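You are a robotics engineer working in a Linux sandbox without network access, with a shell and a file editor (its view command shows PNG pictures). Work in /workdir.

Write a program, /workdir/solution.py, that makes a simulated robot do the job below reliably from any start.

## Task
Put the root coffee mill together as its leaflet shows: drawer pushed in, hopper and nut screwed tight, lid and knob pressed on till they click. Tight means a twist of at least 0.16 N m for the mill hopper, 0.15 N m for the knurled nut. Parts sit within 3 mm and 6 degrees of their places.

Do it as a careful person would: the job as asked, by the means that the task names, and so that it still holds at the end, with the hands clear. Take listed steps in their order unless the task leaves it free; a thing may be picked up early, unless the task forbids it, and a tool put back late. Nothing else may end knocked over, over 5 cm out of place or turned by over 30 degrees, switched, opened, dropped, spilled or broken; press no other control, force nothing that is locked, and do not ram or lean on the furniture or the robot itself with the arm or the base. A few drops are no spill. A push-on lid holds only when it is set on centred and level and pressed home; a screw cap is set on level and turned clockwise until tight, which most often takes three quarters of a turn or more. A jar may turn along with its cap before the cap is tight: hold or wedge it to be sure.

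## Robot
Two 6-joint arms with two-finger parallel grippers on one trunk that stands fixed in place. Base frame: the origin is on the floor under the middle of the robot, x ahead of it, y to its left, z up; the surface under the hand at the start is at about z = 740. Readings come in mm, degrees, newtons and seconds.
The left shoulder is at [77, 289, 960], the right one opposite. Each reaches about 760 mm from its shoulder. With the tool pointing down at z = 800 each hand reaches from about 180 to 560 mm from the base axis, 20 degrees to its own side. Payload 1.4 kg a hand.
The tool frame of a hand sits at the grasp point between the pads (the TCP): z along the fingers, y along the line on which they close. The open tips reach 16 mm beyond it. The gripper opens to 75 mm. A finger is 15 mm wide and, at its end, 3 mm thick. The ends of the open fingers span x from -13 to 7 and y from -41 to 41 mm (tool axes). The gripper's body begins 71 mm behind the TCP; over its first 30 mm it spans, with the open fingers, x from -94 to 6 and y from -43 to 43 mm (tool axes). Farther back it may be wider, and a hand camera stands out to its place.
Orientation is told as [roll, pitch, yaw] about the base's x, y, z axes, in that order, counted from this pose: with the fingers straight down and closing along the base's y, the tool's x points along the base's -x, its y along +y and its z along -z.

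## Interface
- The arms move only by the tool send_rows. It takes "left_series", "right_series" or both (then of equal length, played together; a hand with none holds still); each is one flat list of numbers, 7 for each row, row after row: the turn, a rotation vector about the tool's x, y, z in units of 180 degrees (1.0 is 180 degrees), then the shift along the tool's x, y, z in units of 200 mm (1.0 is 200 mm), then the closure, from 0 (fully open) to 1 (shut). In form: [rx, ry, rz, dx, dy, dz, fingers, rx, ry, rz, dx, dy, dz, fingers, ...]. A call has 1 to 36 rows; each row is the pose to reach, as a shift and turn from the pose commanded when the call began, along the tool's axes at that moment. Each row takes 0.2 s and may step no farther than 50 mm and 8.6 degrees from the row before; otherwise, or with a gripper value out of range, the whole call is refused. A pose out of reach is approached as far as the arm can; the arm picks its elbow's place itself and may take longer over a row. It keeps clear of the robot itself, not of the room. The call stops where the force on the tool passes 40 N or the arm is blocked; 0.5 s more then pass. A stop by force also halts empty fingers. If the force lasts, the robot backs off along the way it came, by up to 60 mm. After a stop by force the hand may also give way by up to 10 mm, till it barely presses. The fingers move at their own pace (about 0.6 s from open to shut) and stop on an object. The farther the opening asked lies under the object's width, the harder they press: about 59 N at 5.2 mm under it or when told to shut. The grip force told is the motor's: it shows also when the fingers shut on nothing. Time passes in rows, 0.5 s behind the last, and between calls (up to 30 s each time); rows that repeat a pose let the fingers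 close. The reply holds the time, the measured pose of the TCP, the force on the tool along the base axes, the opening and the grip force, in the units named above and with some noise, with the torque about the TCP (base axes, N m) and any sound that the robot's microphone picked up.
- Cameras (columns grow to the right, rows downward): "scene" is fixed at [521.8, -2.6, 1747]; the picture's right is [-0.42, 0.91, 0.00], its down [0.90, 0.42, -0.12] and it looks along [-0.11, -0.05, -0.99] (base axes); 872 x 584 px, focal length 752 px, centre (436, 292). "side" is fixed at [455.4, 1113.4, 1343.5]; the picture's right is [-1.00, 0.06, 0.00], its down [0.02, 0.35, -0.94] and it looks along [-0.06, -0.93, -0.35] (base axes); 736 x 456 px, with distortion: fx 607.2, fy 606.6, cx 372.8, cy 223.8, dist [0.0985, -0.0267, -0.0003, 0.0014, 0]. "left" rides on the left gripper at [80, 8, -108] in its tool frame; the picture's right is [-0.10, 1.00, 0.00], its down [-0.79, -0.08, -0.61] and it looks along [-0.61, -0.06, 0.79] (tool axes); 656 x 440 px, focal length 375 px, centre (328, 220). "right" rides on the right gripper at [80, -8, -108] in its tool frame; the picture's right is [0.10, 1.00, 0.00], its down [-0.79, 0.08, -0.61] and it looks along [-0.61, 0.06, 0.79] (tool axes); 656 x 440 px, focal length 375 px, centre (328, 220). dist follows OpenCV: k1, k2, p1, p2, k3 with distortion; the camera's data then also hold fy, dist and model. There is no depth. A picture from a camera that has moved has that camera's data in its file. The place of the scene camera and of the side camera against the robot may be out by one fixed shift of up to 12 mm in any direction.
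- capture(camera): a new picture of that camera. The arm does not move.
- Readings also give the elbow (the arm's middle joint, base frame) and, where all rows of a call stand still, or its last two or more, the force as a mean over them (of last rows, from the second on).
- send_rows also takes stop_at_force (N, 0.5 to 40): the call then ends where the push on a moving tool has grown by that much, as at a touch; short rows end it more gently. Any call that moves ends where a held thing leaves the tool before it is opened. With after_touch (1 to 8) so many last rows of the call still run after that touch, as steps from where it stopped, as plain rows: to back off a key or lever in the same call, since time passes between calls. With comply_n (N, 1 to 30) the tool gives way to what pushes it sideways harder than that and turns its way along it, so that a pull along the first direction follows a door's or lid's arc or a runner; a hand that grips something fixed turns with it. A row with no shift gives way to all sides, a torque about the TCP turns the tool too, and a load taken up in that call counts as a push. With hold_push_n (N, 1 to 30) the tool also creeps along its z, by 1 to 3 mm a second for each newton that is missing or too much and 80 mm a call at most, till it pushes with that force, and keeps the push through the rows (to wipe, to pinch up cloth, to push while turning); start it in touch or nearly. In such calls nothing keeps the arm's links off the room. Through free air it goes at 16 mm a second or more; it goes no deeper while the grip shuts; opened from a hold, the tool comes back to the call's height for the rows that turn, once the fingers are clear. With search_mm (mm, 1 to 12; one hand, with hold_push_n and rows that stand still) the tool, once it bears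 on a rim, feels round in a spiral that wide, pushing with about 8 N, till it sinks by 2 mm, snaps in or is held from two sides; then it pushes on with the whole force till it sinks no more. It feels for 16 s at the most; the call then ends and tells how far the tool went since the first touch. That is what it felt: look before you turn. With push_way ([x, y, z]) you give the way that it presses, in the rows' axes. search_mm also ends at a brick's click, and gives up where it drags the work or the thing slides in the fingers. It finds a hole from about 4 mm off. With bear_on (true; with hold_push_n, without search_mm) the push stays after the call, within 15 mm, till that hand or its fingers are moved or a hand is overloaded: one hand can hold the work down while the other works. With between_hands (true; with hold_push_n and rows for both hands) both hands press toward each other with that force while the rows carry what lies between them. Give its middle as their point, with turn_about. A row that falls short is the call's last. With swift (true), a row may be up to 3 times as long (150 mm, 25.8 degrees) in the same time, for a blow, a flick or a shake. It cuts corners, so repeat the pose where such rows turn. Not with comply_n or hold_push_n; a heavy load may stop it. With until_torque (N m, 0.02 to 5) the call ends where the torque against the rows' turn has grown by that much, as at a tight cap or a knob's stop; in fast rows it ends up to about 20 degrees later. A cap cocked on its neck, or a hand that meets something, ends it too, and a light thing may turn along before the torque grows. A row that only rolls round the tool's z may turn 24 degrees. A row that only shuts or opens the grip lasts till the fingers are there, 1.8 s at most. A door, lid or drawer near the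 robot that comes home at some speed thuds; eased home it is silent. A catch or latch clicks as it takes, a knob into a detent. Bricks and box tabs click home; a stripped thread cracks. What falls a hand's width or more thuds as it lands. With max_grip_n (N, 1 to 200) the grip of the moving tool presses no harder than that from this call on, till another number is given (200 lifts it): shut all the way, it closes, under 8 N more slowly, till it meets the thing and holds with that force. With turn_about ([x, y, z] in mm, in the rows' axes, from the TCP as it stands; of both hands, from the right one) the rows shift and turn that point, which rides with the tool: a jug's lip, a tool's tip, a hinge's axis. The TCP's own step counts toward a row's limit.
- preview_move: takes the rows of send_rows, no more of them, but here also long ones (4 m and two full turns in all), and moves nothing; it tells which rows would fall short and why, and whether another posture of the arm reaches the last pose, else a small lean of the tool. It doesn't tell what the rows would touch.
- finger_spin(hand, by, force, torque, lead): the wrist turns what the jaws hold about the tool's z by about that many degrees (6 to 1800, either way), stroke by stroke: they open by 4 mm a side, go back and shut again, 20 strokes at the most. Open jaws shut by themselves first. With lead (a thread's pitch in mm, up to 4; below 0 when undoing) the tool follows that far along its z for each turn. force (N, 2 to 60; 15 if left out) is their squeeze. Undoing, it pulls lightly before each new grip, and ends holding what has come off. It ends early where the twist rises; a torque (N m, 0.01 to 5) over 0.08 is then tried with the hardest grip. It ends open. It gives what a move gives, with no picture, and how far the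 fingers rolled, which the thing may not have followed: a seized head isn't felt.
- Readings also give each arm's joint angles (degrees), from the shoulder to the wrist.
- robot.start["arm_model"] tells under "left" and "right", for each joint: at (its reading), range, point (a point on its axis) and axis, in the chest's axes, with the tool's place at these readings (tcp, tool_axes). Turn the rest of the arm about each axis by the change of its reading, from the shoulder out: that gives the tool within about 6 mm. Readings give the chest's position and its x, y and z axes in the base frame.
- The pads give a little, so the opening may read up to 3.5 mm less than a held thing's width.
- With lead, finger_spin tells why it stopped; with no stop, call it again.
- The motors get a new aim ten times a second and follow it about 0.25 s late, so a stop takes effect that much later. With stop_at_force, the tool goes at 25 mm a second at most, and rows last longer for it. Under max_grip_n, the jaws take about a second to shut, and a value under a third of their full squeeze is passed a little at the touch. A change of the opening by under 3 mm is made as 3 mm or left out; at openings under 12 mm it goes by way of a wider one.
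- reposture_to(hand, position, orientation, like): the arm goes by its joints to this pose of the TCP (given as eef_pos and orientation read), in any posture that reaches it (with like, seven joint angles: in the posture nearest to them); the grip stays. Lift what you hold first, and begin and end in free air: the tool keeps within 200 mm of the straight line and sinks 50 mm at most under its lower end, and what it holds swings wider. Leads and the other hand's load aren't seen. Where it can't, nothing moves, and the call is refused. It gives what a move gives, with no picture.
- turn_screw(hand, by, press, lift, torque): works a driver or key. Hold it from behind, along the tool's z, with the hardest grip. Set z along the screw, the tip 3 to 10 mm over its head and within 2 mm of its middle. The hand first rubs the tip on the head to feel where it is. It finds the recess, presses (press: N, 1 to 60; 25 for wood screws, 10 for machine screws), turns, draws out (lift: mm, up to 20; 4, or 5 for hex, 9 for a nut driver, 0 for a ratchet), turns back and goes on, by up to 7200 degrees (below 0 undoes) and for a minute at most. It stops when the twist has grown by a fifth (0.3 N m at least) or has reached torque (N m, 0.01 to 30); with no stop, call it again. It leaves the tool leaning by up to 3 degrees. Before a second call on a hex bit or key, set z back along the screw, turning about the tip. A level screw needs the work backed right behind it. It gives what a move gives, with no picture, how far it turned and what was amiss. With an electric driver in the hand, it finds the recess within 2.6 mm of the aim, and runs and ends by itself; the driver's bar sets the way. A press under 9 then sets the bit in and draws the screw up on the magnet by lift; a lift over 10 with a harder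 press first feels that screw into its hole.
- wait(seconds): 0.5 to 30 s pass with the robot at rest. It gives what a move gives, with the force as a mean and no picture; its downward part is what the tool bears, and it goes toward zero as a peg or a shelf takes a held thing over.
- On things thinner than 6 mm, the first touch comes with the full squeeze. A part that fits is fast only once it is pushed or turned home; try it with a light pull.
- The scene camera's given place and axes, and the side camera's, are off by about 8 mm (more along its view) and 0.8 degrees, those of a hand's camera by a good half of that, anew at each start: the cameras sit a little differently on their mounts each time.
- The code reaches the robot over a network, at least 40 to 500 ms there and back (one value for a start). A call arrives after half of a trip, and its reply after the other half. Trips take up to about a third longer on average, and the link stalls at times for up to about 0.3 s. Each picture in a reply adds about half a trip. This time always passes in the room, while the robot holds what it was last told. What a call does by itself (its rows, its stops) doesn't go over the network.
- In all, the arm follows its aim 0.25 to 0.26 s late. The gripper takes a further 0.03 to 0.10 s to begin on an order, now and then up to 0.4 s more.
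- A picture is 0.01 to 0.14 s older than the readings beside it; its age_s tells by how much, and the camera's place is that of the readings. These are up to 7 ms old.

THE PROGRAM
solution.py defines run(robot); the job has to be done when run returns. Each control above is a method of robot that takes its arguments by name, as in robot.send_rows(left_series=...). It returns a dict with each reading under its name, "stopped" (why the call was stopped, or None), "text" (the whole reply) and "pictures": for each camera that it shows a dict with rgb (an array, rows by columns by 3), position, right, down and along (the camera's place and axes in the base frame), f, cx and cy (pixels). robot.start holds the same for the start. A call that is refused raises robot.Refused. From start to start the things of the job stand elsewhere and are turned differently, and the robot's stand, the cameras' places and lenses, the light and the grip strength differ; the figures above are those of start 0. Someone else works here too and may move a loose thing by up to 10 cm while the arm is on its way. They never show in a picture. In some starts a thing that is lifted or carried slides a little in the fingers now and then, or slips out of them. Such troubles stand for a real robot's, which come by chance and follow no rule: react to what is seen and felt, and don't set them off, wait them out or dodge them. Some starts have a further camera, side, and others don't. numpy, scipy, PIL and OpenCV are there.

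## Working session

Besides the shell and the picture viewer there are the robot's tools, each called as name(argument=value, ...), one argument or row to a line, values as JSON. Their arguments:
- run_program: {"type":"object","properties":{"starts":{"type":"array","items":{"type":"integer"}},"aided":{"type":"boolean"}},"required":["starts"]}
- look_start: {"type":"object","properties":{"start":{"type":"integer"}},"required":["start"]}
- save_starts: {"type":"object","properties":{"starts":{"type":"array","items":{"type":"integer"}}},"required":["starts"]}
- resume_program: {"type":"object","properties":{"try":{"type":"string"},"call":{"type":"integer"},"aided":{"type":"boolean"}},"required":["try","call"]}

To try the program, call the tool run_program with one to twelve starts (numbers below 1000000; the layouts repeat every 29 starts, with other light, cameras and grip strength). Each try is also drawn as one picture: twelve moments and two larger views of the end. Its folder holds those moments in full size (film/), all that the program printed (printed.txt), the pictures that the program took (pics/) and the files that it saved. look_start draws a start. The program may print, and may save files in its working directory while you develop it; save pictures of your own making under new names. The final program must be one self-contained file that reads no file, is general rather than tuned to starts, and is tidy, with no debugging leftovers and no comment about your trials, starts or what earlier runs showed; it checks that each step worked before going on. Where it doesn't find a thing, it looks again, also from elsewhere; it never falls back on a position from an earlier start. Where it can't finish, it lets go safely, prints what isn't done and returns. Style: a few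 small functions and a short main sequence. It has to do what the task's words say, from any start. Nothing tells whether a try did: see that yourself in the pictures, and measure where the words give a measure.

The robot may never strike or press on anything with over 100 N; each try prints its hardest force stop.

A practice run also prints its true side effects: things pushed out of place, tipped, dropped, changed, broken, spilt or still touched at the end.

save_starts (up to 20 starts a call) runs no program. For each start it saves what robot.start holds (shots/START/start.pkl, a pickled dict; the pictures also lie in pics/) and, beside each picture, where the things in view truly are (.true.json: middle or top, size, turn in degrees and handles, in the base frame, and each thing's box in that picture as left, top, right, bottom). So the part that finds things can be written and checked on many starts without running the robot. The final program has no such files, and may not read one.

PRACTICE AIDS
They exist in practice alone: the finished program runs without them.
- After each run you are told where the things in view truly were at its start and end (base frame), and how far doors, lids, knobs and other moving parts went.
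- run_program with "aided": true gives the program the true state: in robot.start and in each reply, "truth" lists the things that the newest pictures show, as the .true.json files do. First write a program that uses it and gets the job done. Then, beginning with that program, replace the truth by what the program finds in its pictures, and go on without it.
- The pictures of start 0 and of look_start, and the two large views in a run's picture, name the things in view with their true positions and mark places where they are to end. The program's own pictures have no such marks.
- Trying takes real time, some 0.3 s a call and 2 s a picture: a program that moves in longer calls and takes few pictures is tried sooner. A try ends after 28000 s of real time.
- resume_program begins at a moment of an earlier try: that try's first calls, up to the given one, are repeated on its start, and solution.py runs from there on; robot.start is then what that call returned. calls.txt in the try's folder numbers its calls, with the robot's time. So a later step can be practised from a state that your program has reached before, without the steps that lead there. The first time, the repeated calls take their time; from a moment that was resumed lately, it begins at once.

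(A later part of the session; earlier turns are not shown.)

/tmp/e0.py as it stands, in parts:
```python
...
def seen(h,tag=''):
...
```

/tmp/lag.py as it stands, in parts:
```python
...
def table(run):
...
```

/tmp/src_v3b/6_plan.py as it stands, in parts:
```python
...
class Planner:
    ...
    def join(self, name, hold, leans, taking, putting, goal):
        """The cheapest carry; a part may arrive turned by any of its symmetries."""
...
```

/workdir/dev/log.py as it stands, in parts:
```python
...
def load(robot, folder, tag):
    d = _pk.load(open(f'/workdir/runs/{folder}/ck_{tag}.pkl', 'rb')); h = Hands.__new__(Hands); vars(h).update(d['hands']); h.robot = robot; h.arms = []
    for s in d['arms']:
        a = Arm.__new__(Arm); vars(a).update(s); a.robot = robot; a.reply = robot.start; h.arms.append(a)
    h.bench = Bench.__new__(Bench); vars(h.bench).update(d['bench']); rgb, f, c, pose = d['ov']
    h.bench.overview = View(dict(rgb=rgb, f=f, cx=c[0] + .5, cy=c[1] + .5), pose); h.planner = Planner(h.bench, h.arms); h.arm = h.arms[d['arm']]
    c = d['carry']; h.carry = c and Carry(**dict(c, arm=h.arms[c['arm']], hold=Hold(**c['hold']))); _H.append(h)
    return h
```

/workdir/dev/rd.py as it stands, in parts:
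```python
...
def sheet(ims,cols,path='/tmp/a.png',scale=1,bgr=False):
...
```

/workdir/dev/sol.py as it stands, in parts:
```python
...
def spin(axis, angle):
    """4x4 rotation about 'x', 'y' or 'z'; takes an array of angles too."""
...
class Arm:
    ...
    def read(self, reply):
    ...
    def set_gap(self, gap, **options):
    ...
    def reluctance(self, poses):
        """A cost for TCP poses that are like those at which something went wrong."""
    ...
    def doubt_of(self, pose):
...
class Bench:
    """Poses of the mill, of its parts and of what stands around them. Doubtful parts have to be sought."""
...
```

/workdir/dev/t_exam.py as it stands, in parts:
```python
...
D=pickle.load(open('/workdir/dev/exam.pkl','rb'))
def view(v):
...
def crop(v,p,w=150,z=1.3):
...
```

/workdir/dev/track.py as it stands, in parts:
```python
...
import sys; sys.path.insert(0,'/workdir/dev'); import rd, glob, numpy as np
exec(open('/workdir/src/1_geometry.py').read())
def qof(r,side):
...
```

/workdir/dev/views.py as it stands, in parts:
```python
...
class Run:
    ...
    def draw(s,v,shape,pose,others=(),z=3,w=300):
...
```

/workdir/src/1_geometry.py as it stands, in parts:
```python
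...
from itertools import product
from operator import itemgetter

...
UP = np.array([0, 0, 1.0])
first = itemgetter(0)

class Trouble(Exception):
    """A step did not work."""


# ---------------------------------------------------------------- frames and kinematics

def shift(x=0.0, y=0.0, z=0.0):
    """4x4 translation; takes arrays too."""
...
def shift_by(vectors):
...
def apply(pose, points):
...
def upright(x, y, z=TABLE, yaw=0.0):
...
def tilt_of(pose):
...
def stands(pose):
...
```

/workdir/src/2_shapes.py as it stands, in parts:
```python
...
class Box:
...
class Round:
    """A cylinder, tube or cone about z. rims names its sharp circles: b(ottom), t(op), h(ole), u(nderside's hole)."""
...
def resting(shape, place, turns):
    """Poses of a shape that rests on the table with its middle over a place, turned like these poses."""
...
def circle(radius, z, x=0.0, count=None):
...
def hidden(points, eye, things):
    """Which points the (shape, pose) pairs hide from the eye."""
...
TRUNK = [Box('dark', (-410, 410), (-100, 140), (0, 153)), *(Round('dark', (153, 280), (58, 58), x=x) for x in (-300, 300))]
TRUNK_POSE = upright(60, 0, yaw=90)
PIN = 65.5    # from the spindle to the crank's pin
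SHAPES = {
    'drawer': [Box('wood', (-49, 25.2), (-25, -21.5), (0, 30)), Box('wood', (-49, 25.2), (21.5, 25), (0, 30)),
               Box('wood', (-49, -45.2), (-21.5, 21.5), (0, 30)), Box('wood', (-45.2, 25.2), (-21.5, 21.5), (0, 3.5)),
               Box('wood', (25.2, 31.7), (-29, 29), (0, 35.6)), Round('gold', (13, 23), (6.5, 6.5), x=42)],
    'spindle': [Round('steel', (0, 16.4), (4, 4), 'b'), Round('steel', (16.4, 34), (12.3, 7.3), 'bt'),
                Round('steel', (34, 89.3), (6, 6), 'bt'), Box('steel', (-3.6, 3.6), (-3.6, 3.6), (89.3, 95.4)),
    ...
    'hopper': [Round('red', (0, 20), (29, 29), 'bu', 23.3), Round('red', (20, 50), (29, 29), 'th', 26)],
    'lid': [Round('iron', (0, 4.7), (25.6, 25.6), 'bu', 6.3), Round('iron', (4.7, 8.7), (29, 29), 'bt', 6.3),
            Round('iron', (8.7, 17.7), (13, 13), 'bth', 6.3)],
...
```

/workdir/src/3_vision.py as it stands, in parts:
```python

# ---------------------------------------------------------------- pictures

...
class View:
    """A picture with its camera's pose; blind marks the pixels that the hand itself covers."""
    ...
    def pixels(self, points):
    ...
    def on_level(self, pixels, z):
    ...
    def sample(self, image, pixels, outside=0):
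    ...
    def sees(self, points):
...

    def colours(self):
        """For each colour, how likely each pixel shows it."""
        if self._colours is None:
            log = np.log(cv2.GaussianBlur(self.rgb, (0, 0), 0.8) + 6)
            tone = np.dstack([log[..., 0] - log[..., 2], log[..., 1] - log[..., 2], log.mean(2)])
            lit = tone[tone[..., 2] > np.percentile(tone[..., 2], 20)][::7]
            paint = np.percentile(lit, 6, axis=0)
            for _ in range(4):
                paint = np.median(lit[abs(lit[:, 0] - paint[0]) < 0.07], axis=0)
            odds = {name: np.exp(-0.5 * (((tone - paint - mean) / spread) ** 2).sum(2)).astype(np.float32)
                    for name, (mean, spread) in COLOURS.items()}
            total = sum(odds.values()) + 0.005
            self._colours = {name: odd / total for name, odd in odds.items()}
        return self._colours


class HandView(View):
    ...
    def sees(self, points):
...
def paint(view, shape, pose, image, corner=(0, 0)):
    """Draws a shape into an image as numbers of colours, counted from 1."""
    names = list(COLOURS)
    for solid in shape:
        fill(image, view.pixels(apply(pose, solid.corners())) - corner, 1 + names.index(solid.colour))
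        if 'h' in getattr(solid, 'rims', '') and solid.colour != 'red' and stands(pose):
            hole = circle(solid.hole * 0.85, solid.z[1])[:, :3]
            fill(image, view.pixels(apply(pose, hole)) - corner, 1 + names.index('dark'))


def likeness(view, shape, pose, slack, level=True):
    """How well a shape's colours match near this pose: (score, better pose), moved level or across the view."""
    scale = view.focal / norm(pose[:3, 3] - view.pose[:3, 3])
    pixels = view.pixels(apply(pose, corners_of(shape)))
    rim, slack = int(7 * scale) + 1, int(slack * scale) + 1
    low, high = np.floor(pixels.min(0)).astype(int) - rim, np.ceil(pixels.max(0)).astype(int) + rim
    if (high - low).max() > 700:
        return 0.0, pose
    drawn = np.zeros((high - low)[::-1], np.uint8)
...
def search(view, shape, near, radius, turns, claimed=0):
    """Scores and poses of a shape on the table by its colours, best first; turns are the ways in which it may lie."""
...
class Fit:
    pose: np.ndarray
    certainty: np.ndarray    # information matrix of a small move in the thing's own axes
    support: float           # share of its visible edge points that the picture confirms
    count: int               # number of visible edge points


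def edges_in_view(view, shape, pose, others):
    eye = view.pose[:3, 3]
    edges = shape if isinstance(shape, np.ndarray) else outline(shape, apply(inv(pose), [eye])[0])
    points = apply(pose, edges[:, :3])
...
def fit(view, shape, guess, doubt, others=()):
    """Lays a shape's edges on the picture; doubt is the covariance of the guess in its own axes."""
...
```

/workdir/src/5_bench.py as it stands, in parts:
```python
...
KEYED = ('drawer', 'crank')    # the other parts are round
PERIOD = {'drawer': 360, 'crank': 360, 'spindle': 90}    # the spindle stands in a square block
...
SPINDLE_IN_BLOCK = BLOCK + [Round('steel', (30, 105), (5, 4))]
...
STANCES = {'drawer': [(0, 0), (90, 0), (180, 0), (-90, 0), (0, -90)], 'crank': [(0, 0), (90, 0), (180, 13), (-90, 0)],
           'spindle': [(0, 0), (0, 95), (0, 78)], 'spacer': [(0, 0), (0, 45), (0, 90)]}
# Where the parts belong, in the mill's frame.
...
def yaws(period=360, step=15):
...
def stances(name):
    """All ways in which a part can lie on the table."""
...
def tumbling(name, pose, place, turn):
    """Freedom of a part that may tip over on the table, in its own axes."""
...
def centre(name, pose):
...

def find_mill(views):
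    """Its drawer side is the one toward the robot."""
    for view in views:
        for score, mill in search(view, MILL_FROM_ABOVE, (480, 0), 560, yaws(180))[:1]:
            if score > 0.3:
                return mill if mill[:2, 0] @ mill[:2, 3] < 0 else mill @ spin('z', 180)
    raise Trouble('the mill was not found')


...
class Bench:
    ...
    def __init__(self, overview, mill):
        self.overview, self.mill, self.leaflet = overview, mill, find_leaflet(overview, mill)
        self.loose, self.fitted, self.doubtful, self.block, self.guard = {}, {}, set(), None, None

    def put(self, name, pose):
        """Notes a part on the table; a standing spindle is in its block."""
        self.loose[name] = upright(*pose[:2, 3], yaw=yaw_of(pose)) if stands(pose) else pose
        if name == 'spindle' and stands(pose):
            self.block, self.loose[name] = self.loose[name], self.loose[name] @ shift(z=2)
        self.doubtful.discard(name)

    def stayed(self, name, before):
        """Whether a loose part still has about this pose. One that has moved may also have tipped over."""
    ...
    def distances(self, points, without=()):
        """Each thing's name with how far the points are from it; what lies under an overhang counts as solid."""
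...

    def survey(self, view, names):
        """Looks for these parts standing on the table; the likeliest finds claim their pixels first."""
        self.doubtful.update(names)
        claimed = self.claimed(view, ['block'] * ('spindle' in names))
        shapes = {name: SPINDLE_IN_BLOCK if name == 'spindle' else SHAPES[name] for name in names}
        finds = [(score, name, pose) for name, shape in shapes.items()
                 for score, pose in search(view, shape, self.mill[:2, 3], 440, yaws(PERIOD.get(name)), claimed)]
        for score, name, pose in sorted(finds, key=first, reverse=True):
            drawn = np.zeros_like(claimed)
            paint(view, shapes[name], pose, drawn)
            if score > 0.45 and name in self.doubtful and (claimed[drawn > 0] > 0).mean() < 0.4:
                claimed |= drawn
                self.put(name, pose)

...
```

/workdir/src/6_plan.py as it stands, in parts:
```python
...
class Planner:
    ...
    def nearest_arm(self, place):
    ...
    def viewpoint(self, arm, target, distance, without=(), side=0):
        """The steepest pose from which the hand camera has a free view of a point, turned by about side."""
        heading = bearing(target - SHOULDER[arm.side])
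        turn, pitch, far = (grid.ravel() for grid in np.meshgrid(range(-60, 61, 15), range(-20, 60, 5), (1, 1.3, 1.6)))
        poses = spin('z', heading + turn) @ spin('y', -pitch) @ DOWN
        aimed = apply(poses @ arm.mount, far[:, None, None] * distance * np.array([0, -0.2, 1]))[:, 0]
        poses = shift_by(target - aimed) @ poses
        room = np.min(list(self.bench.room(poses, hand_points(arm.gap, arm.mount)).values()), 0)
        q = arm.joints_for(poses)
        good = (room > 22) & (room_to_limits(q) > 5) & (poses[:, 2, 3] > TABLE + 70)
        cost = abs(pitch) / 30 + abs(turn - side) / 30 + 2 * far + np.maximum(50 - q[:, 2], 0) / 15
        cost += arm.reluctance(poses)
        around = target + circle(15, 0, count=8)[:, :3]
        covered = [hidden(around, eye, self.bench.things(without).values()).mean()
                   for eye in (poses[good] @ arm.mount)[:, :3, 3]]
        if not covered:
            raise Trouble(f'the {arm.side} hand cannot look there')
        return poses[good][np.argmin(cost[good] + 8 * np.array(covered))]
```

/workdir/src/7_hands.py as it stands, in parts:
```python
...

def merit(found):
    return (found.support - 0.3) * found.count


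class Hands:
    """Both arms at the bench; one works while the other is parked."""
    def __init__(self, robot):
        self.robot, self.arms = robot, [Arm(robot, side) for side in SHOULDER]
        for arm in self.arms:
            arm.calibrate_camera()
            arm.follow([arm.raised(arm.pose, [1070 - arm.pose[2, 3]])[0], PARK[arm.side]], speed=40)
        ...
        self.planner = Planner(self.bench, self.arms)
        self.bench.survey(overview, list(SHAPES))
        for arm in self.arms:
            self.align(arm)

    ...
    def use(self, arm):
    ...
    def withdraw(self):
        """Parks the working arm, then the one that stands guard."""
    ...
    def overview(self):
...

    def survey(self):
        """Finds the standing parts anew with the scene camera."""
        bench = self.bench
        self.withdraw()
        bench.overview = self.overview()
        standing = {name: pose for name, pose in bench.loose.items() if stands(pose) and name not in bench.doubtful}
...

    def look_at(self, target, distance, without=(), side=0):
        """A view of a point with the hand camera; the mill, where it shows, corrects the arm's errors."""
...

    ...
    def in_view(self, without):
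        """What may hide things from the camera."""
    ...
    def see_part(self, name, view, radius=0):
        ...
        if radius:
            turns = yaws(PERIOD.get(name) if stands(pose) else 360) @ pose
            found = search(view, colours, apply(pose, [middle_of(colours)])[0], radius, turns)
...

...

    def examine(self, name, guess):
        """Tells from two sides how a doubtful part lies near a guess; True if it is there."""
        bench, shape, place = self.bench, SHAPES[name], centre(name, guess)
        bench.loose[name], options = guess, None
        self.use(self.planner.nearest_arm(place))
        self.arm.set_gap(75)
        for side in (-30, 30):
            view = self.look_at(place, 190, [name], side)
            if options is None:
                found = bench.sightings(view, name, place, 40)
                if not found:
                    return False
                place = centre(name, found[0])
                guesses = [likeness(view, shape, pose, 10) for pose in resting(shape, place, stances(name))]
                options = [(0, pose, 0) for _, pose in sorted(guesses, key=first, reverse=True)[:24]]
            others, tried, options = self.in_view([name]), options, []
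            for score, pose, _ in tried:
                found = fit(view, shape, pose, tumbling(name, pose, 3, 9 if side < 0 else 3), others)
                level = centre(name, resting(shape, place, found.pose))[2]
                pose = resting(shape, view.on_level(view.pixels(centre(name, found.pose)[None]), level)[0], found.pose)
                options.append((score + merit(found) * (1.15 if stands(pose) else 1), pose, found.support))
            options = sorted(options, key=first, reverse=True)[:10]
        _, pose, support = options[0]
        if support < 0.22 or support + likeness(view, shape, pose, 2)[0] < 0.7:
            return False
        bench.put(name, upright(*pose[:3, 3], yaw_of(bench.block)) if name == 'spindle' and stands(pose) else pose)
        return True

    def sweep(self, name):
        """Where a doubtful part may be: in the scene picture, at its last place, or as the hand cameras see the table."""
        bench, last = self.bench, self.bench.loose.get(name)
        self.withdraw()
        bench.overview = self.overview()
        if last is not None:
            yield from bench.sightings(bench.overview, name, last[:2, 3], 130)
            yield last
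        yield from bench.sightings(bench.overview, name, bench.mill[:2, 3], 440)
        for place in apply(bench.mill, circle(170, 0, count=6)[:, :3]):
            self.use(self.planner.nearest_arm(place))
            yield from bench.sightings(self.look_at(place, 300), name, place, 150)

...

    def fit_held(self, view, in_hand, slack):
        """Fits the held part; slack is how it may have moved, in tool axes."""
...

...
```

View /tmp/a.png

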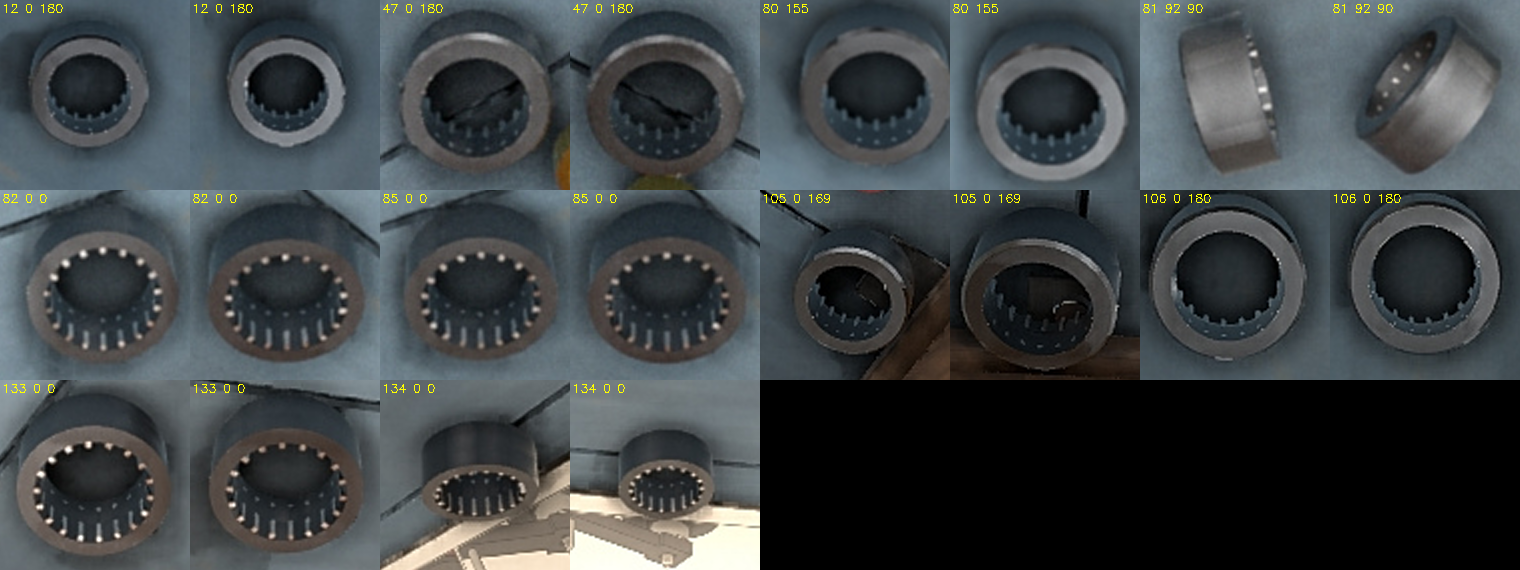

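```bash
cd /workdir; for r in runs/02[1-9]* runs/03[0-5]*; do [ -f $r/dbg.txt ] && grep -n "left the tool\|has left\|slipped" $r/dbg.txt | grep EVENT | head -3 | while read l; do n=${l%%:*}; echo "$(basename $r) $(head -$n $r/dbg.txt | grep "CARRY" | tail -1 | cut -c1-40) || $(echo $l | cut -c1-150 | sed 's/; the comm.*heard/ heard/')"; tail -n +$n $r/dbg.txt | grep -m2 "EXAM.*True" | cut -c1-100; done; done 2>/dev/null | sed 's/  */ /g' | cut -c1-170 | head -70
```

```text
025_start29 [32] CARRY drawer left [30. 0.] 180 3.3 || 46:[46] EVENT {'stopped': 'stopped in row 7 (left hand): the held thing left the tool; the commanded pose is now th
025_start3 [35] CARRY nut right [0. 0.] 30 4.6 0 [ || 48:[49] EVENT {'stopped': 'stopped in row 7 (right hand): the held thing left the tool; the commanded pose is now th
026_start2 [38] CARRY lid left [0. 0.] 315 5.7 0 [4 || 52:[49] EVENT {'stopped': 'stopped in row 7 (left hand): the held thing left the tool; the commanded pose is now th
026_start4 [340] CARRY nut left [22.5 0. ] 0 2.3 0 || 502:[349] EVENT {'stopped': 'stopped in row 7 (left hand): the held thing left the tool; the commanded pose is now t
028_start0 || 123:[117] EVENT {'stopped': 'stopped in row 6 (right hand): the held thing left the tool; the commanded pose is now the measured one'}
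028_start3 || 178:[168] EVENT {'stopped': 'stopped in row 8 (right hand): the held thing left the tool; the commanded pose is now the measured one'}
032_start7 [87] CARRY burr right pitch 38 38 cost 3 || 141:[99] EVENT {'stopped': 'stopped in row 9 (right hand): the held thing left the tool; the commanded pose is now 
[111] EXAM burr True [553.8 15.7 748. ] -> [555. 13.3 748. ] tilt 0
[138] EXAM burr True [552.9 12.6 748. ] -> [554.3 9.8 748. ] tilt 0
032_start7 [111] CARRY burr right pitch 38 38 cost || 203:[126] EVENT {'stopped': 'stopped in row 6 (right hand): the held thing left the tool; the commanded pose is now 
[138] EXAM burr True [552.9 12.6 748. ] -> [554.3 9.8 748. ] tilt 0
[399] EXAM lid True [ 364.9 -300.6 748.9] -> [ 370.4 -298.6 748.9] tilt 0
034_start2 [466] CARRY nut left pitch 38 38 cost 2. || 985:[699] EVENT {'stopped': 'stopped in row 15 (right hand): the held thing left the tool; the commanded pose is no
035_start13 [96] CARRY burr right pitch 30 30 cost 2 || 159:[108] EVENT {'stopped': 'stopped in row 6 (right hand): the held thing left the tool; the commanded pose is no
[133] EXAM burr True [156.9 -39.1 758.9] -> [151.7 -60.2 759.8] tilt 82
[144] EXAM burr True [156.9 -36.9 758.9] -> [146.4 -49.4 759.8] tilt 83
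035_start9 [155] CARRY hopper left pitch 53 53 cost || 258:[171] EVENT {'stopped': 'stopped in row 8 (left hand): the held thing left the tool heard': 'thud'}
[183] EXAM hopper True [718.3 152.5 765. ] -> [719.7 159.7 765. ] tilt 0
[359] EXAM crank True [ 541.6 -177. 745.3] -> [ 541. -202.4 752.8] tilt 0
```

```bash
cd /workdir; cat > /tmp/p.py <<'E'
import sys; sys.path.insert(0,'/tmp'); from e import sub
V='/workdir/src/3_vision.py'; B='/workdir/src/5_bench.py'; H='/workdir/src/7_hands.py'; S='/workdir/src/2_shapes.py'; P='/workdir/src/6_plan.py'
sub(V,'''    def colours(self):''','''    def changes(self, before):
        """The pixels that differ from an earlier picture of the same fixed camera."""
        step = np.subtract(*(np.log(cv2.GaussianBlur(view.rgb, (0, 0), 1.2) + 15) for view in (self, before)))
        step = abs(step - np.median(step, (0, 1))).max(2)
        return step > 0.08 + 3 * np.median(step)

    def colours(self):''')
sub(S,'''    'lid': [Round('iron', (0, 4.7), (25.6, 25.6), 'bu', 6.3),''','''    'lid': [Round('iron', (0, 4.7), (25.6, 25.6), 'bu', 22),''')
sub(S,'''Round('iron', (4.7, 8.7), (29, 29), 'bt', 6.3)''','''Round('iron', (4.7, 8.7), (29, 29), 'btu', 6.3)''')
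sub(B,'''           'spindle': [(0, 0), (0, 95), (0, 78)], 'spacer': [(0, 0), (0, 45), (0, 90)]}''','''           'spindle': [(0, 0), (0, 95), (0, 78)], 'spacer': [(0, 0), (0, 90)]}''')
sub(B,'''def find_mill(views):''','''def teeth(view, pose, others):
    """Evidence that the burr's teeth show at the top of this pose and not at its bottom, from -2 to 2."""
    evidence, angle = 0, np.linspace(0, 2 * np.pi, 144, endpoint=False)
    for sign, z in ((1, 16), (-1, 0)):
        rings = np.array([apply(pose, circle(radius, z, count=144)[:, :3]) for radius in (13, 14, 15)])
        facing = sign * pose[:3, 2] @ (view.pose[:3, 3] - pose[:3, 3]) / norm(view.pose[:3, 3] - pose[:3, 3])
        if facing > 0.25 and (view.sees(rings[1]) & ~hidden(rings[1], view.pose[:3, 3], others)).mean() > 0.5:
            light = np.log(view.sample(view.rgb.mean(2), view.pixels(rings)) + 10)
            ripple = abs(light @ np.exp(1j * TEETH * angle)).max() / 72
            evidence += sign * np.clip(ripple / 0.06 - 1, -1, 1)
    return evidence


def rank(name, view, options, others, turn):
    """Fits a part on the table from each (score, pose, ...); gives (score, pose, support), best first."""
    shape, ranked = SHAPES[name], []
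    for score, pose, *_ in options:
        found = fit(view, shape, pose, tumbling(name, pose, 3, turn), others)
        middle = centre(name, found.pose)
        level = centre(name, resting(shape, middle, found.pose))[2]
        pose = resting(shape, view.on_level(view.pixels(middle[None]), level)[0], found.pose)
        score += found.merit * (1.15 if stands(pose) else 1) + (40 * teeth(view, found.pose, others) if name == 'burr' else 0)
        ranked.append((score, pose, found.support))
    return sorted(ranked, key=first, reverse=True)


def likely_stances(name, view, place):
    """(score, pose) for the ways in which a part may lie at a place: those that match its colours, and the level ones."""
    shape = SHAPES[name]
    matches = sorted((likeness(view, shape, pose, 10) for pose in resting(shape, place, stances(name))), key=first)
    return [(0, pose) for k, (_, pose) in enumerate(matches[::-1]) if k < 24 or name not in KEYED and abs(pose[2, 2]) > 0.99]


def find_mill(views):''')
sub(V,'''    count: int               # number of visible edge points
''','''    count: int               # number of visible edge points

    @property
    def merit(self):
        return (self.support - 0.3) * self.count
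''')
sub(H,'''

def merit(found):
    return (found.support - 0.3) * found.count
''','')
sub('/workdir/src/1_geometry.py','first = itemgetter(0)','first, merit = itemgetter(0), attrgetter(\'merit\')')
sub('/workdir/src/1_geometry.py','from operator import itemgetter','from operator import attrgetter, itemgetter')
sub(S,"PIN = 65.5    # from the spindle to the crank's pin","PIN = 65.5    # from the spindle to the crank's pin\nTEETH = 18    # of the burr")
sub(B,"'spacer': [(0, 0), (0, 90)]}","'spacer': [(0, 0), (0, 90)],\n           'burr': [(0, 0), (0, 90), (0, 180)], 'hopper': [(0, 0), (0, 90), (0, 180)]}")
E
python3 /tmp/p.py; dev/build.sh dev/log.py; cd dev; python3 - <<'E'
from t_exam import *
for i,d in enumerate(D):
    if d['name']=='burr':
        out=[]
        for v in d['views']:
            w=view(v); p=resting(SHAPES['burr'],d['got'],np.eye(4)); p=likeness(w,SHAPES['burr'],p,10)[1]; p=fit(w,SHAPES['burr'],p,tumbling('burr',p,3,3)).pose
            rings=np.array([apply(p,circle(r,16,count=144)[:,:3]) for r in (13,14,15)]); light=np.log(w.sample(w.rgb.mean(2),w.pixels(rings))+10)
            F=abs(np.fft.rfft(light))/72; out.append(F[:,14:23].max(0).round(2))
        print(i,d['true'] and d['true'].get('tilt',0),*out)
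E
```

```text
12 180 [0.04 0.01 0.02 0.06 0.06 0.03 0.02 0.01 0.01] [0.04 0.04 0.04 0.04 0.03 0.   0.03 0.03 0.01]
47 180 [0.02 0.03 0.07 0.05 0.06 0.04 0.03 0.01 0.02] [0.03 0.02 0.03 0.02 0.01 0.02 0.02 0.03 0.01]
80 None [0.02 0.01 0.01 0.03 0.01 0.01 0.01 0.01 0.01] [0.01 0.02 0.03 0.02 0.03 0.01 0.02 0.02 0.01]
81 90 [0.03 0.02 0.03 0.03 0.02 0.02 0.01 0.02 0.02] [0.04 0.03 0.03 0.02 0.04 0.04 0.03 0.03 0.01]
82 0 [0.06 0.05 0.15 0.07 0.62 0.16 0.04 0.04 0.02] [0.02 0.04 0.11 0.14 0.58 0.19 0.06 0.04 0.02]
85 0 [0.11 0.03 0.16 0.11 0.63 0.17 0.05 0.05 0.03] [0.07 0.03 0.13 0.11 0.55 0.18 0.03 0.06 0.02]
105 169 [0.09 0.07 0.06 0.04 0.02 0.01 0.02 0.05 0.06] [0.09 0.03 0.04 0.05 0.04 0.08 0.06 0.03 0.02]
106 180 [0.04 0.02 0.03 0.1  0.03 0.03 0.08 0.07 0.06] [0.03 0.03 0.05 0.03 0.05 0.06 0.03 0.04 0.01]
133 0 [0.09 0.08 0.12 0.21 0.79 0.24 0.08 0.08 0.03] [0.07 0.08 0.1  0.22 0.67 0.2  0.08 0.05 0.02]
134 0 [0.1  0.11 0.27 0.25 0.27 0.27 0.16 0.1  0.04] [0.04 0.09 0.24 0.21 0.36 0.37 0.1  0.04 0.02]
```

```bash
cd /workdir; cat > /tmp/p.py <<'E'
import sys; sys.path.insert(0,'/tmp'); from e import sub
V='/workdir/src/3_vision.py'; B='/workdir/src/5_bench.py'; H='/workdir/src/7_hands.py'; S='/workdir/src/2_shapes.py'; P='/workdir/src/6_plan.py'; J='/workdir/src/8_job.py'
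sub(B,'ripple / 0.06','ripple / 0.14')
sub(S,"TRUNK_POSE = upright(60, 0, yaw=90)\n","TRUNK_POSE = upright(60, 0, yaw=90)\nPARKED_ARMS = [Box('dark', y, (-170, 60), (150, 560)) for y in ((-720, -230), (230, 720))]\n")
sub(B,'''        self.loose, self.fitted, self.doubtful, self.block, self.guard = {}, {}, set(), None, None
''','''        self.loose, self.fitted, self.doubtful, self.block, self.guard = {}, {}, set(SHAPES), None, None
        self.survey(SHAPES)
        self.still = cv2.dilate(self.claimed(overview), np.ones((15, 15))) == 0    # pixels that never showed a part
''')
s=open(B).read(); i=s.index('    def survey(self, view, names):')
s=s[:i]+'''    def survey(self, names):
        """Looks for these doubtful parts standing on the table; the likeliest finds claim their pixels first."""
        view = self.overview
        claimed = self.claimed(view, ['block'] * ('spindle' in names))
        shapes = {name: SPINDLE_IN_BLOCK if name == 'spindle' else SHAPES[name] for name in names}
        finds = [(score, name, pose) for name, shape in shapes.items()
                 for score, pose in search(view, shape, self.mill[:2, 3], 440, yaws(PERIOD.get(name)), claimed)]
        for score, name, pose in sorted(finds, key=first, reverse=True):
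            drawn = silhouette(view, shapes[name], pose)
            if score > 0.45 and name in self.doubtful and (claimed[drawn] > 0).mean() < 0.4:
                claimed |= drawn
                self.put(name, pose)

    def update(self, view):
        """Takes in a new scene picture, and looks anew for the parts whose pixels have changed."""
        changed, self.overview = view.changes(self.overview), view
        self.still &= cv2.dilate(cv2.erode(changed.astype(np.uint8), np.ones((2, 2))), np.ones((13, 13))) == 0
        moved = {name: pose for name, pose in self.loose.items() for drawn in [silhouette(view, SHAPES[name], pose)]
                 if name not in self.doubtful and changed[drawn].sum() > 0.2 * drawn.sum()}
        self.doubtful.update(moved)
        self.survey([name for name in moved if stands(moved[name])])
        for name, before in moved.items():
            self.stayed(name, before)

    def is_free(self, places):
        """Whether no thing whose place is sure takes up these places."""
        return np.all([distance > (20 if thing == 'trunk' else 0)
                       for thing, distance in self.distances(places, self.doubtful)], 0)

    def is_hidden(self, places):
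        """Whether the scene camera has no clear view of these places."""
        view, points = self.overview, (places[:, None] + circle(8, 0, count=4)[:, :3]).reshape(-1, 3)
        things = [*self.things(self.doubtful).values(), (PARKED_ARMS, TRUNK_POSE)]
        return (hidden(points, view.pose[:3, 3], things) | ~view.sees(points)).reshape(-1, 4).any(1)

    def has_changed(self, places):
        """Whether the scene camera has ever seen a part or a change at these places."""
        return self.overview.sample(self.still.astype(np.uint8), self.overview.pixels(places), outside=1)[:, 0] == 0

    def sightings(self, view, name, near, radius):
        """Poses in which a view may show a doubtful part. One that never fell may be anywhere, but it stands."""
        def plausible(score, pose):
            place = centre(name, pose)[None]
            least = 0.2 if self.has_changed(place) else 0.3 if self.is_hidden(place) else 0.5 if stands(pose) else 1
            return score > least and self.is_free(place)

        claimed = self.claimed(view) | (self.still if view is self.overview else 0)
        return [find[1] for find in search(view, SHAPES[name], near, radius, stances(name), claimed) if plausible(*find)][:2]

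    def hiding_places(self, near):
        """Free places around the mill, first those that the scene camera cannot see, and those near a point."""
        steps = np.arange(-320, 321, 20)
        places = apply(self.mill, [(x, y, 8) for x in steps for y in steps if np.hypot(x, y) < 330])
        places = places[self.is_free(places) & (places[:, 0] > 220)]
        return places[np.argsort(norm(places - near, axis=1) - 150 * self.is_hidden(places))]
'''
open(B,'w').write(s)
sub(V,'''def likeness(''','''def silhouette(view, shape, pose):
    image = np.zeros_like(view.blind)
    paint(view, shape, pose, image)
    return image > 0


def likeness(''')
sub(H,'''        self.bench.survey(overview, list(SHAPES))
''','')
s=open(H).read(); i=s.index('    def survey(self):'); j=s.index('    def look_at(')
s=s[:i]+'''    def survey(self):
        self.withdraw()
        self.bench.update(self.overview())

'''+s[j:]
i=s.index('    def examine(self'); j=s.index('    def fit_held(')
s=s[:i]+'''    def examine(self, name, guess):
        """Tells from two sides how a doubtful part lies near a guess; True if it is there."""
        bench, place = self.bench, centre(name, guess)
        bench.loose[name] = guess
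        self.use(self.planner.nearest_arm(place))
        self.arm.set_gap(75)
        view = self.look_at(place, 190, [name], -30)
        found = bench.sightings(view, name, place, 40)
        if not found:
            return False
        place = centre(name, found[0])
        options = rank(name, view, likely_stances(name, view, place), self.in_view([name]), 9)[:10]
        bench.loose[name] = options[0][1]
        view = self.look_at(place, 190, [name], 30)
        _, pose, support = rank(name, view, options, self.in_view([name]), 3)[0]
        if support < 0.22 or support + likeness(view, SHAPES[name], pose, 2)[0] < 0.7:
            return False
        bench.put(name, pose)
        return True

    def sweep(self, name):
        """Where a doubtful part may be: in the scene picture, at its last place, or as the hand cameras see the table."""
        bench, last = self.bench, self.bench.loose.get(name)
        self.survey()
        if last is not None:
            yield from bench.sightings(bench.overview, name, last[:2, 3], 130)
            yield last
        yield from bench.sightings(bench.overview, name, bench.mill[:2, 3], 440)
        places = bench.hiding_places((bench.mill if last is None else last)[:3, 3])
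        for _ in range(8):
            target, places = places[0], places[norm(places - places[0], axis=1) > 40]
            bench.loose.pop(name, None)
            self.use(self.planner.nearest_arm(target))
            with suppress(OutOfReach):
                view = self.look_at(target, 260)
                covered = hidden(places, view.pose[:3, 3], self.in_view([]))
                places = places[~view.sees(places) | covered | (norm(places - target, axis=1) > 130)]
                yield from bench.sightings(view, name, target, 130)
            if not len(places):
                return

    def seek(self, name):
        """Looks for a part on the table; tells whether it is found."""
        bench, tried = self.bench, []
        bench.doubtful.add(name)
        for guess in self.sweep(name):
            if all(norm(centre(name, guess) - place) > 15 for place in tried):
                tried.append(centre(name, guess))
                with suppress(OutOfReach):
                    if self.examine(name, guess):
                        return True
        bench.loose.pop(name, None)
        bench.doubtful.remove(name)
        return False

    def clear_doubts(self, needed):
        """Seeks the parts that have fallen, were moved or have not been seen."""
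        bench = self.bench
        for name in sorted(bench.doubtful | {needed} - set(bench.loose)):
            self.seek(name)
        if needed not in bench.loose:
            raise Trouble(f'the {needed} was not found')

'''+s[j:]
open(H,'w').write(s)
sub(H,"turns = yaws(PERIOD.get(name) if stands(pose) else 360) @ pose","turns = yaws(PERIOD.get(name) if stands(pose) else None) @ pose")
sub('/workdir/src/1_geometry.py','''    """A step did not work."""
''','''    """A step did not work."""


class OutOfReach(Trouble):
    """There is no way for an arm to look at a place."""
''')
sub(P,"raise Trouble(f'the {arm.side} hand cannot look there')","raise OutOfReach(f'the {arm.side} hand cannot look there')")
sub(P,"        cost += arm.reluctance(poses)\n","""        wary = 22 + 1.5 * np.sqrt(np.trace(arm.doubt_of(shift_by(target))[:3, :3]))
        cost += arm.reluctance(poses) + 10 * np.maximum(1 - room / wary, 0)
""")
sub(B,'''        if name == 'spindle' and stands(pose):
            self.block, self.loose[name]''','''        if name == 'spindle' and stands(pose):
            self.block, self.loose[name]''')
E
python3 /tmp/p.py; dev/build.sh dev/log.py; cd dev; cat >> t_exam.py <<'E'
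FALSE={8,9,10,11,13,14,16,33,34,35,37,41,59,60,63,64,66,89,95,117,146,70,73,74,75}
def run(i):
    d=D[i]; name=d['name']; v1,v2=map(view,d['views']); o1,o2=map(others,d['views'])
    f=search(v1,SHAPES[name],d['got'],25,stances(name))
    if not f: return None
    opts=rank(name,v1,likely_stances(name,v1,centre(name,f[0][1])),o1,9)[:10]; r=rank(name,v2,opts,o2,3); _,p,s=r[0]
    return f[0][0],s,likeness(v2,SHAPES[name],p,2)[0],p,r
E
cat > t_exam2.py <<'E'
from t_exam import *
from multiprocessing import Pool
I=[i for i,d in enumerate(D) if d['ok'] or d['true']]
if len(sys.argv)>1: I=[i for i in I if D[i]['name'] in sys.argv[1:]]
Z=dict(zip(I,Pool(2).map(run,I,1))); pickle.dump(Z,open('/tmp/z.pkl','wb'))
for name in SHAPES:
    print(name,'|'.join(f"{i}{'F' if i in FALSE else ''} {D[i]['true'].get('tilt',0) if D[i]['true'] else '?'}>{tilt_of(z[3]):.0f} {z[0]*100:.0f},{z[1]*100:.0f},{z[2]*100:.0f}" for i,z in Z.items() if D[i]['name']==name and z))
E
export OMP_NUM_THREADS=1; time python3 t_exam2.py
```

```text
drawer 38 ?>90 67,47,61|39 ?>90 55,65,51|91 90>89 58,56,67|92 90>89 61,54,67
spindle 42 ?>90 49,45,58|43 ?>94 58,40,60|68 95>87 45,47,58|69 95>93 46,46,59|71 95>94 59,46,58|72 95>93 51,36,50|93 100>92 51,47,60|117F ?>17 45,29,44|150 73>71 40,48,36
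burr 12 180>171 67,39,34|47 180>179 70,40,48|80 ?>173 68,27,40|81 90>91 60,47,54|82 0>1 69,51,65|85 0>1 67,46,66|105 169>169 50,43,34|106 180>176 59,42,36|133 0>1 66,46,61|134 0>1 45,42,47
hopper 83 0>0 83,56,68|107 180>175 50,48,46
lid 18 180>176 57,37,60|20 180>167 68,37,63|22 180>175 65,35,63|24 180>175 53,43,63|27 180>177 69,44,68|48 ?>178 45,44,59|49 ?>177 65,39,58|50 ?>174 65,36,58|51 ?>90 59,43,54|52 ?>1 67,57,67|138 0>0 49,58,72
spacer 36 ?>1 72,52,61|59F ?>115 44,54,22|60F ?>110 31,64,36|63F ?>86 28,15,13|64F ?>70 42,34,39|66F ?>111 33,51,28|70F ?>99 56,30,46|73F ?>84 49,27,39|74F ?>91 49,31,35|75F ?>85 53,44,42|87 0>1 42,46,45|89F ?>109 52,59,22|110 180>5 59,69,53|145 0>14 43,28,35|146F ?>91 47,19,28
crank 8F ?>153 36,53,31|9F ?>152 39,54,36|10F ?>30 35,45,39|11F ?>33 37,49,33|13F ?>152 35,58,35|14F ?>33 35,42,35|16F ?>31 42,45,15|33F ?>22 36,47,39|34F ?>155 38,58,29|35F ?>27 36,46,33|37F ?>29 38,51,39|41F ?>151 35,49,32|53 ?>90 42,40,59|54 ?>90 56,32,56|55 ?>91 60,38,66|57 ?>168 58,38,58|86 0>0 63,39,60|109 0>2 57,54,57|135 0>1 39,38,43|137 90>90 64,45,63|139 90>87 45,35,62|140 90>146 62,32,39|141 90>95 56,40,63|142 90>90 48,49,62|143 90>88 57,43,64|144 0>2 58,51,58
nut 46 0>1 79,50,72|77 147>145 82,52,76|78 90>89 72,37,68|79 0>1 74,62,69|102 0>1 78,64,76|103 90>93 67,41,76|104 0>1 74,74,75|130 180>179 74,64,65|131 90>90 58,40,76|132 0>0 79,60,78
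knob 0 90>87 72,68,73|1 90>85 82,62,80|2 0>3 83,61,83|26 0>3 81,62,78|44 74>71 78,59,77|45 0>1 80,62,80|76 0>2 81,64,81|97 180>11 80,67,64|98 145>146 75,54,76|99 74>68 77,65,74|100 90>88 72,69,70|101 180>6 81,79,72|127 90>90 70,72,78|128 0>1 80,76,79
real	5m20.745s
user	10m28.885s
sys	0m4.714s
```

```bash
cd /workdir/dev; python3 - <<'E'
from t_exam import *
Z=pickle.load(open('/tmp/z.pkl','rb')); ims=[]
for i in (97,101,140,2):
    d=D[i]; r=Z[i][4]; print(i,[(round(s),round(tilt_of(p)),round(u,2)) for s,p,u in r])
    name=d['name']
    for v in d['views']:
        w=view(v)
        if name=='knob':
            for dip in (0,180):
                p=resting(SHAPES[name],d['got'],spin('y',dip)); p=likeness(w,SHAPES[name],p,10)[1]; f=fit(w,SHAPES[name],p,tumbling(name,p,3,3)); print('   ',dip,round(f.support,2),f.count,round(tilt_of(f.pose)))
                if i!=2: ims.append(draw(w,SHAPES[name],f.pose,z=3,w=260))
        else: ims+= [draw(w,SHAPES[name],r[0][1],z=1.2,w=260),crop(w,d['got'],260,1.2)]
rd.sheet(ims,4)
E
```

```text
97 [(36, 11, np.float64(0.67)), (36, 176, np.float64(0.48)), (33, 176, np.float64(0.44)), (31, 172, np.float64(0.46)), (30, 175, np.float64(0.46)), (26, 172, np.float64(0.42)), (16, 63, np.float64(0.25)), (13, 83, np.float64(0.29)), (12, 63, np.float64(0.26)), (-1, 127, np.float64(0.16))]
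    0 0.6 46 3
    180 0.47 99 180
    0 0.51 46 0
    180 0.43 99 176
101 [(45, 6, np.float64(0.79)), (42, 175, np.float64(0.55)), (33, 172, np.float64(0.46)), (25, 17, np.float64(0.44)), (17, 53, np.float64(0.28)), (16, 67, np.float64(0.3)), (15, 55, np.float64(0.27)), (15, 70, np.float64(0.24)), (15, 70, np.float64(0.25)), (13, 84, np.float64(0.26))]
    0 0.71 45 4
    180 0.47 99 178
    0 0.72 41 4
    180 0.54 99 176
140 [(6, 146, np.float64(0.32)), (2, 84, np.float64(0.21)), (0, 153, np.float64(0.24)), (-6, 96, np.float64(0.24)), (-8, 162, np.float64(0.2)), (-13, 8, np.float64(0.21)), (-19, 86, np.float64(0.18)), (-27, 12, np.float64(0.23)), (-28, 85, np.float64(0.14)), (-39, 8, np.float64(0.17))]
2 [(34, 3, np.float64(0.61)), (25, 17, np.float64(0.58)), (23, 48, np.float64(0.38)), (21, 30, np.float64(0.71)), (19, 19, np.float64(0.4)), (18, 28, np.float64(0.39)), (12, 46, np.float64(0.29)), (11, 114, np.float64(0.33)), (8, 63, np.float64(0.3)), (-5, 115, np.float64(0.2))]
    0 0.67 43 1
    180 0.27 99 176
    0 0.61 46 1
    180 0.27 99 179
```

View /tmp/a.png

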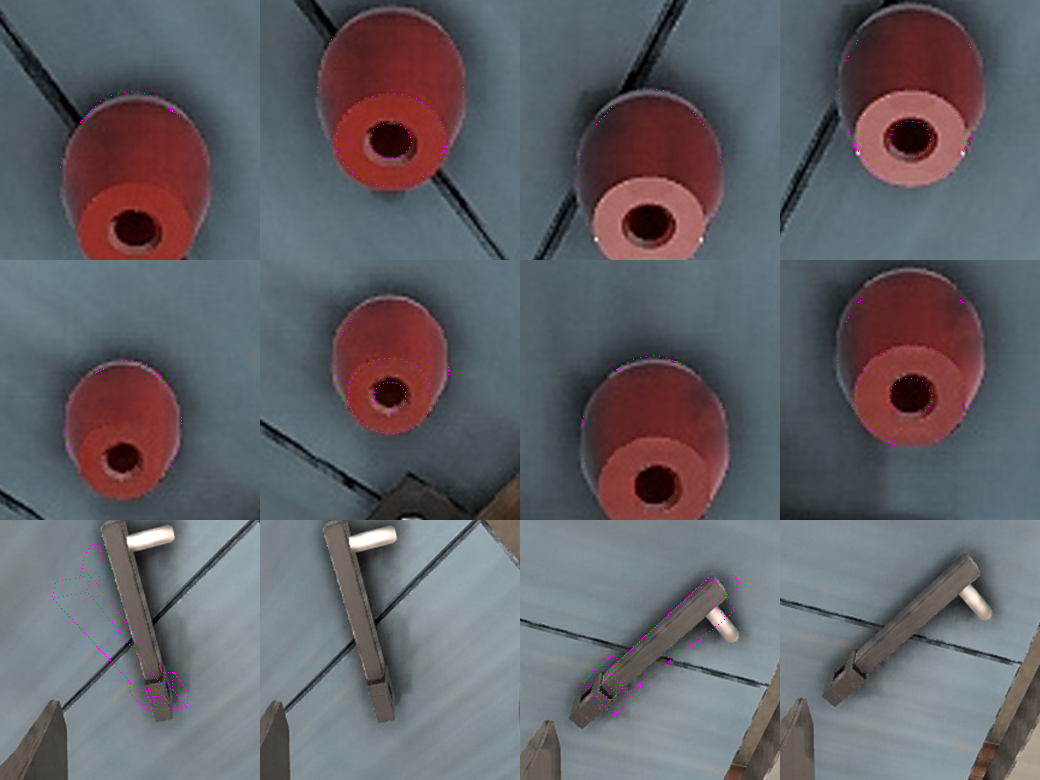

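```bash
cd /workdir; cat > /tmp/p.py <<'E'
import sys; sys.path.insert(0,'/tmp'); from e import sub
V='/workdir/src/3_vision.py'; B='/workdir/src/5_bench.py'; H='/workdir/src/7_hands.py'; S='/workdir/src/2_shapes.py'; P='/workdir/src/6_plan.py'; J='/workdir/src/8_job.py'
sub(B,'''        found = fit(view, shape, pose, tumbling(name, pose, 3, turn), others)
        middle''','''        found = fit(view, shape, likeness(view, shape, pose, 14)[1], tumbling(name, pose, 3, turn), others)
        middle''')
sub(B,'''        score += found.merit * (1.15 if stands(pose) else 1) + (40 * teeth(view, found.pose, others) if name == 'burr' else 0)
''','''        score += (found.support - 0.22) * found.count * (1.1 if stands(pose) else 1)
        score += 40 * teeth(view, found.pose, others) if name == 'burr' else 0
''')
sub(V,'''        if 'h' in getattr(solid, 'rims', '') and solid.colour != 'red' and stands(pose):
            hole = circle(solid.hole * 0.85, solid.z[1])[:, :3]
''','''        if 'h' in getattr(solid, 'rims', '') and solid.colour != 'red' and (stands(pose) or len(shape) == 1 and pose[2, 2] < -0.9):
            hole = circle(solid.hole * 0.85, solid.z[int(stands(pose))])[:, :3]
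''')
sub(V,'''
    @property
    def merit(self):
        return (self.support - 0.3) * self.count
''','''

def merit(found):
    return (found.support - 0.3) * found.count
''')
sub('/workdir/src/1_geometry.py',"first, merit = itemgetter(0), attrgetter('merit')",'first = itemgetter(0)')
sub('/workdir/src/1_geometry.py','from operator import attrgetter, itemgetter','from operator import itemgetter')
sub(V,'''        if 'h' in getattr(solid, 'rims', '') and solid.colour != 'red' and (stands(pose) or len(shape) == 1 and pose[2, 2] < -0.9):
''','''        level = stands(pose) or len(shape) == 1 and tilt_of(pose) > 155
        if 'h' in getattr(solid, 'rims', '') and solid.colour != 'red' and level:
''')
E
python3 /tmp/p.py; dev/build.sh dev/log.py; cd dev; export OMP_NUM_THREADS=1; (time python3 t_exam2.py knob crank burr spindle lid) 2>&1 | cut -c1-900
cat > t_still.py <<'E'
"""t_still.py RUN n..: the mask of never-changed pixels, and the scene sightings"""
import sys; sys.path.insert(0,'/workdir/dev')
from sol import *; import rd
L=rd.load('/workdir/runs/'+sys.argv[1],False); S=[n for n in range(1,len(L)) if 'scene' in L[n][2]['pictures']]
def g(n): pc=L[n][2]['pictures']['scene']; return View(dict(pc,rgb=cv2.imdecode(np.frombuffer(pc['rgb'],np.uint8),1)[...,::-1]))
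v=g(S[0]); b=Bench(v,find_mill([v])); print(b.doubtful,len(S)); ims=[]; b.loose={}
for k,n in enumerate(S[1:int(sys.argv[2])+1]):
    prev=b.overview; b.update(g(n))
    if k in (0,int(sys.argv[2])-1):
        im=b.overview.rgb.copy(); im[b.still]*=0.35; im[b.overview.changes(prev)]+=(90,0,0); ims.append(im.clip(0,255).astype(np.uint8))
rd.sheet(ims,2,sys.argv[3])
E
python3 t_still.py 036_start26 9 /tmp/b.png; python3 t_still.py 036_start3 9 /tmp/c.png;  python3 -c "
import cv2,numpy as np
cv2.imwrite('/tmp/a.png',np.vstack([cv2.imread('/tmp/b.png'),cv2.imread('/tmp/c.png')]))"
```

```text
drawer 
spindle 42 ?>91 49,45,58|43 ?>94 58,40,60|68 95>89 45,45,58|69 95>94 46,47,59|71 95>93 59,46,58|72 95>93 51,35,50|93 100>92 51,47,60|117F ?>61 45,17,36|150 73>71 40,48,36
burr 12 180>171 67,38,53|47 180>179 70,40,66|80 ?>175 68,35,59|81 90>92 60,46,54|82 0>1 69,51,65|85 0>1 67,46,66|105 169>173 50,38,47|106 180>176 59,42,57|133 0>1 66,47,61|134 0>1 45,41,47
hopper 
lid 18 180>177 57,38,61|20 180>174 68,48,67|22 180>175 65,33,63|24 180>175 53,43,63|27 180>179 69,36,68|48 ?>178 45,44,59|49 ?>177 65,39,58|50 ?>173 65,38,59|51 ?>90 59,43,54|52 ?>1 67,57,67|138 0>0 49,58,72
spacer 
crank 8F ?>153 36,60,30|9F ?>152 39,53,36|10F ?>30 35,44,35|11F ?>33 37,53,34|13F ?>152 35,54,29|14F ?>32 35,43,37|16F ?>32 42,49,37|33F ?>22 36,47,39|34F ?>155 38,57,28|35F ?>28 36,55,39|37F ?>151 38,52,35|41F ?>151 35,50,33|53 ?>88 42,35,59|54 ?>90 56,46,57|55 ?>91 60,37,66|57 ?>4 58,32,60|86 0>1 63,39,60|109 0>2 57,54,57|135 0>1 39,39,43|137 90>90 64,44,63|139 90>91 45,39,63|140 90>9 62,27,52|141 90>91 56,40,66|142 90>90 48,49,62|143 90>88 57,38,64|144 0>2 58,45,57
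nut 
knob 0 90>87 72,69,73|1 90>85 82,62,80|2 0>2 83,64,82|26 0>3 81,58,78|44 74>76 78,64,77|45 0>1 80,62,80|76 0>2 81,64,81|97 180>175 80,46,69|98 145>146 75,54,76|99 74>81 77,62,73|100 90>88 72,69,70|101 180>176 81,56,76|127 90>90 70,72,78|128 0>1 80,71,79

real	3m38.546s
user	7m8.153s
sys	0m3.024s
{'spacer'} 84
set() 73
```

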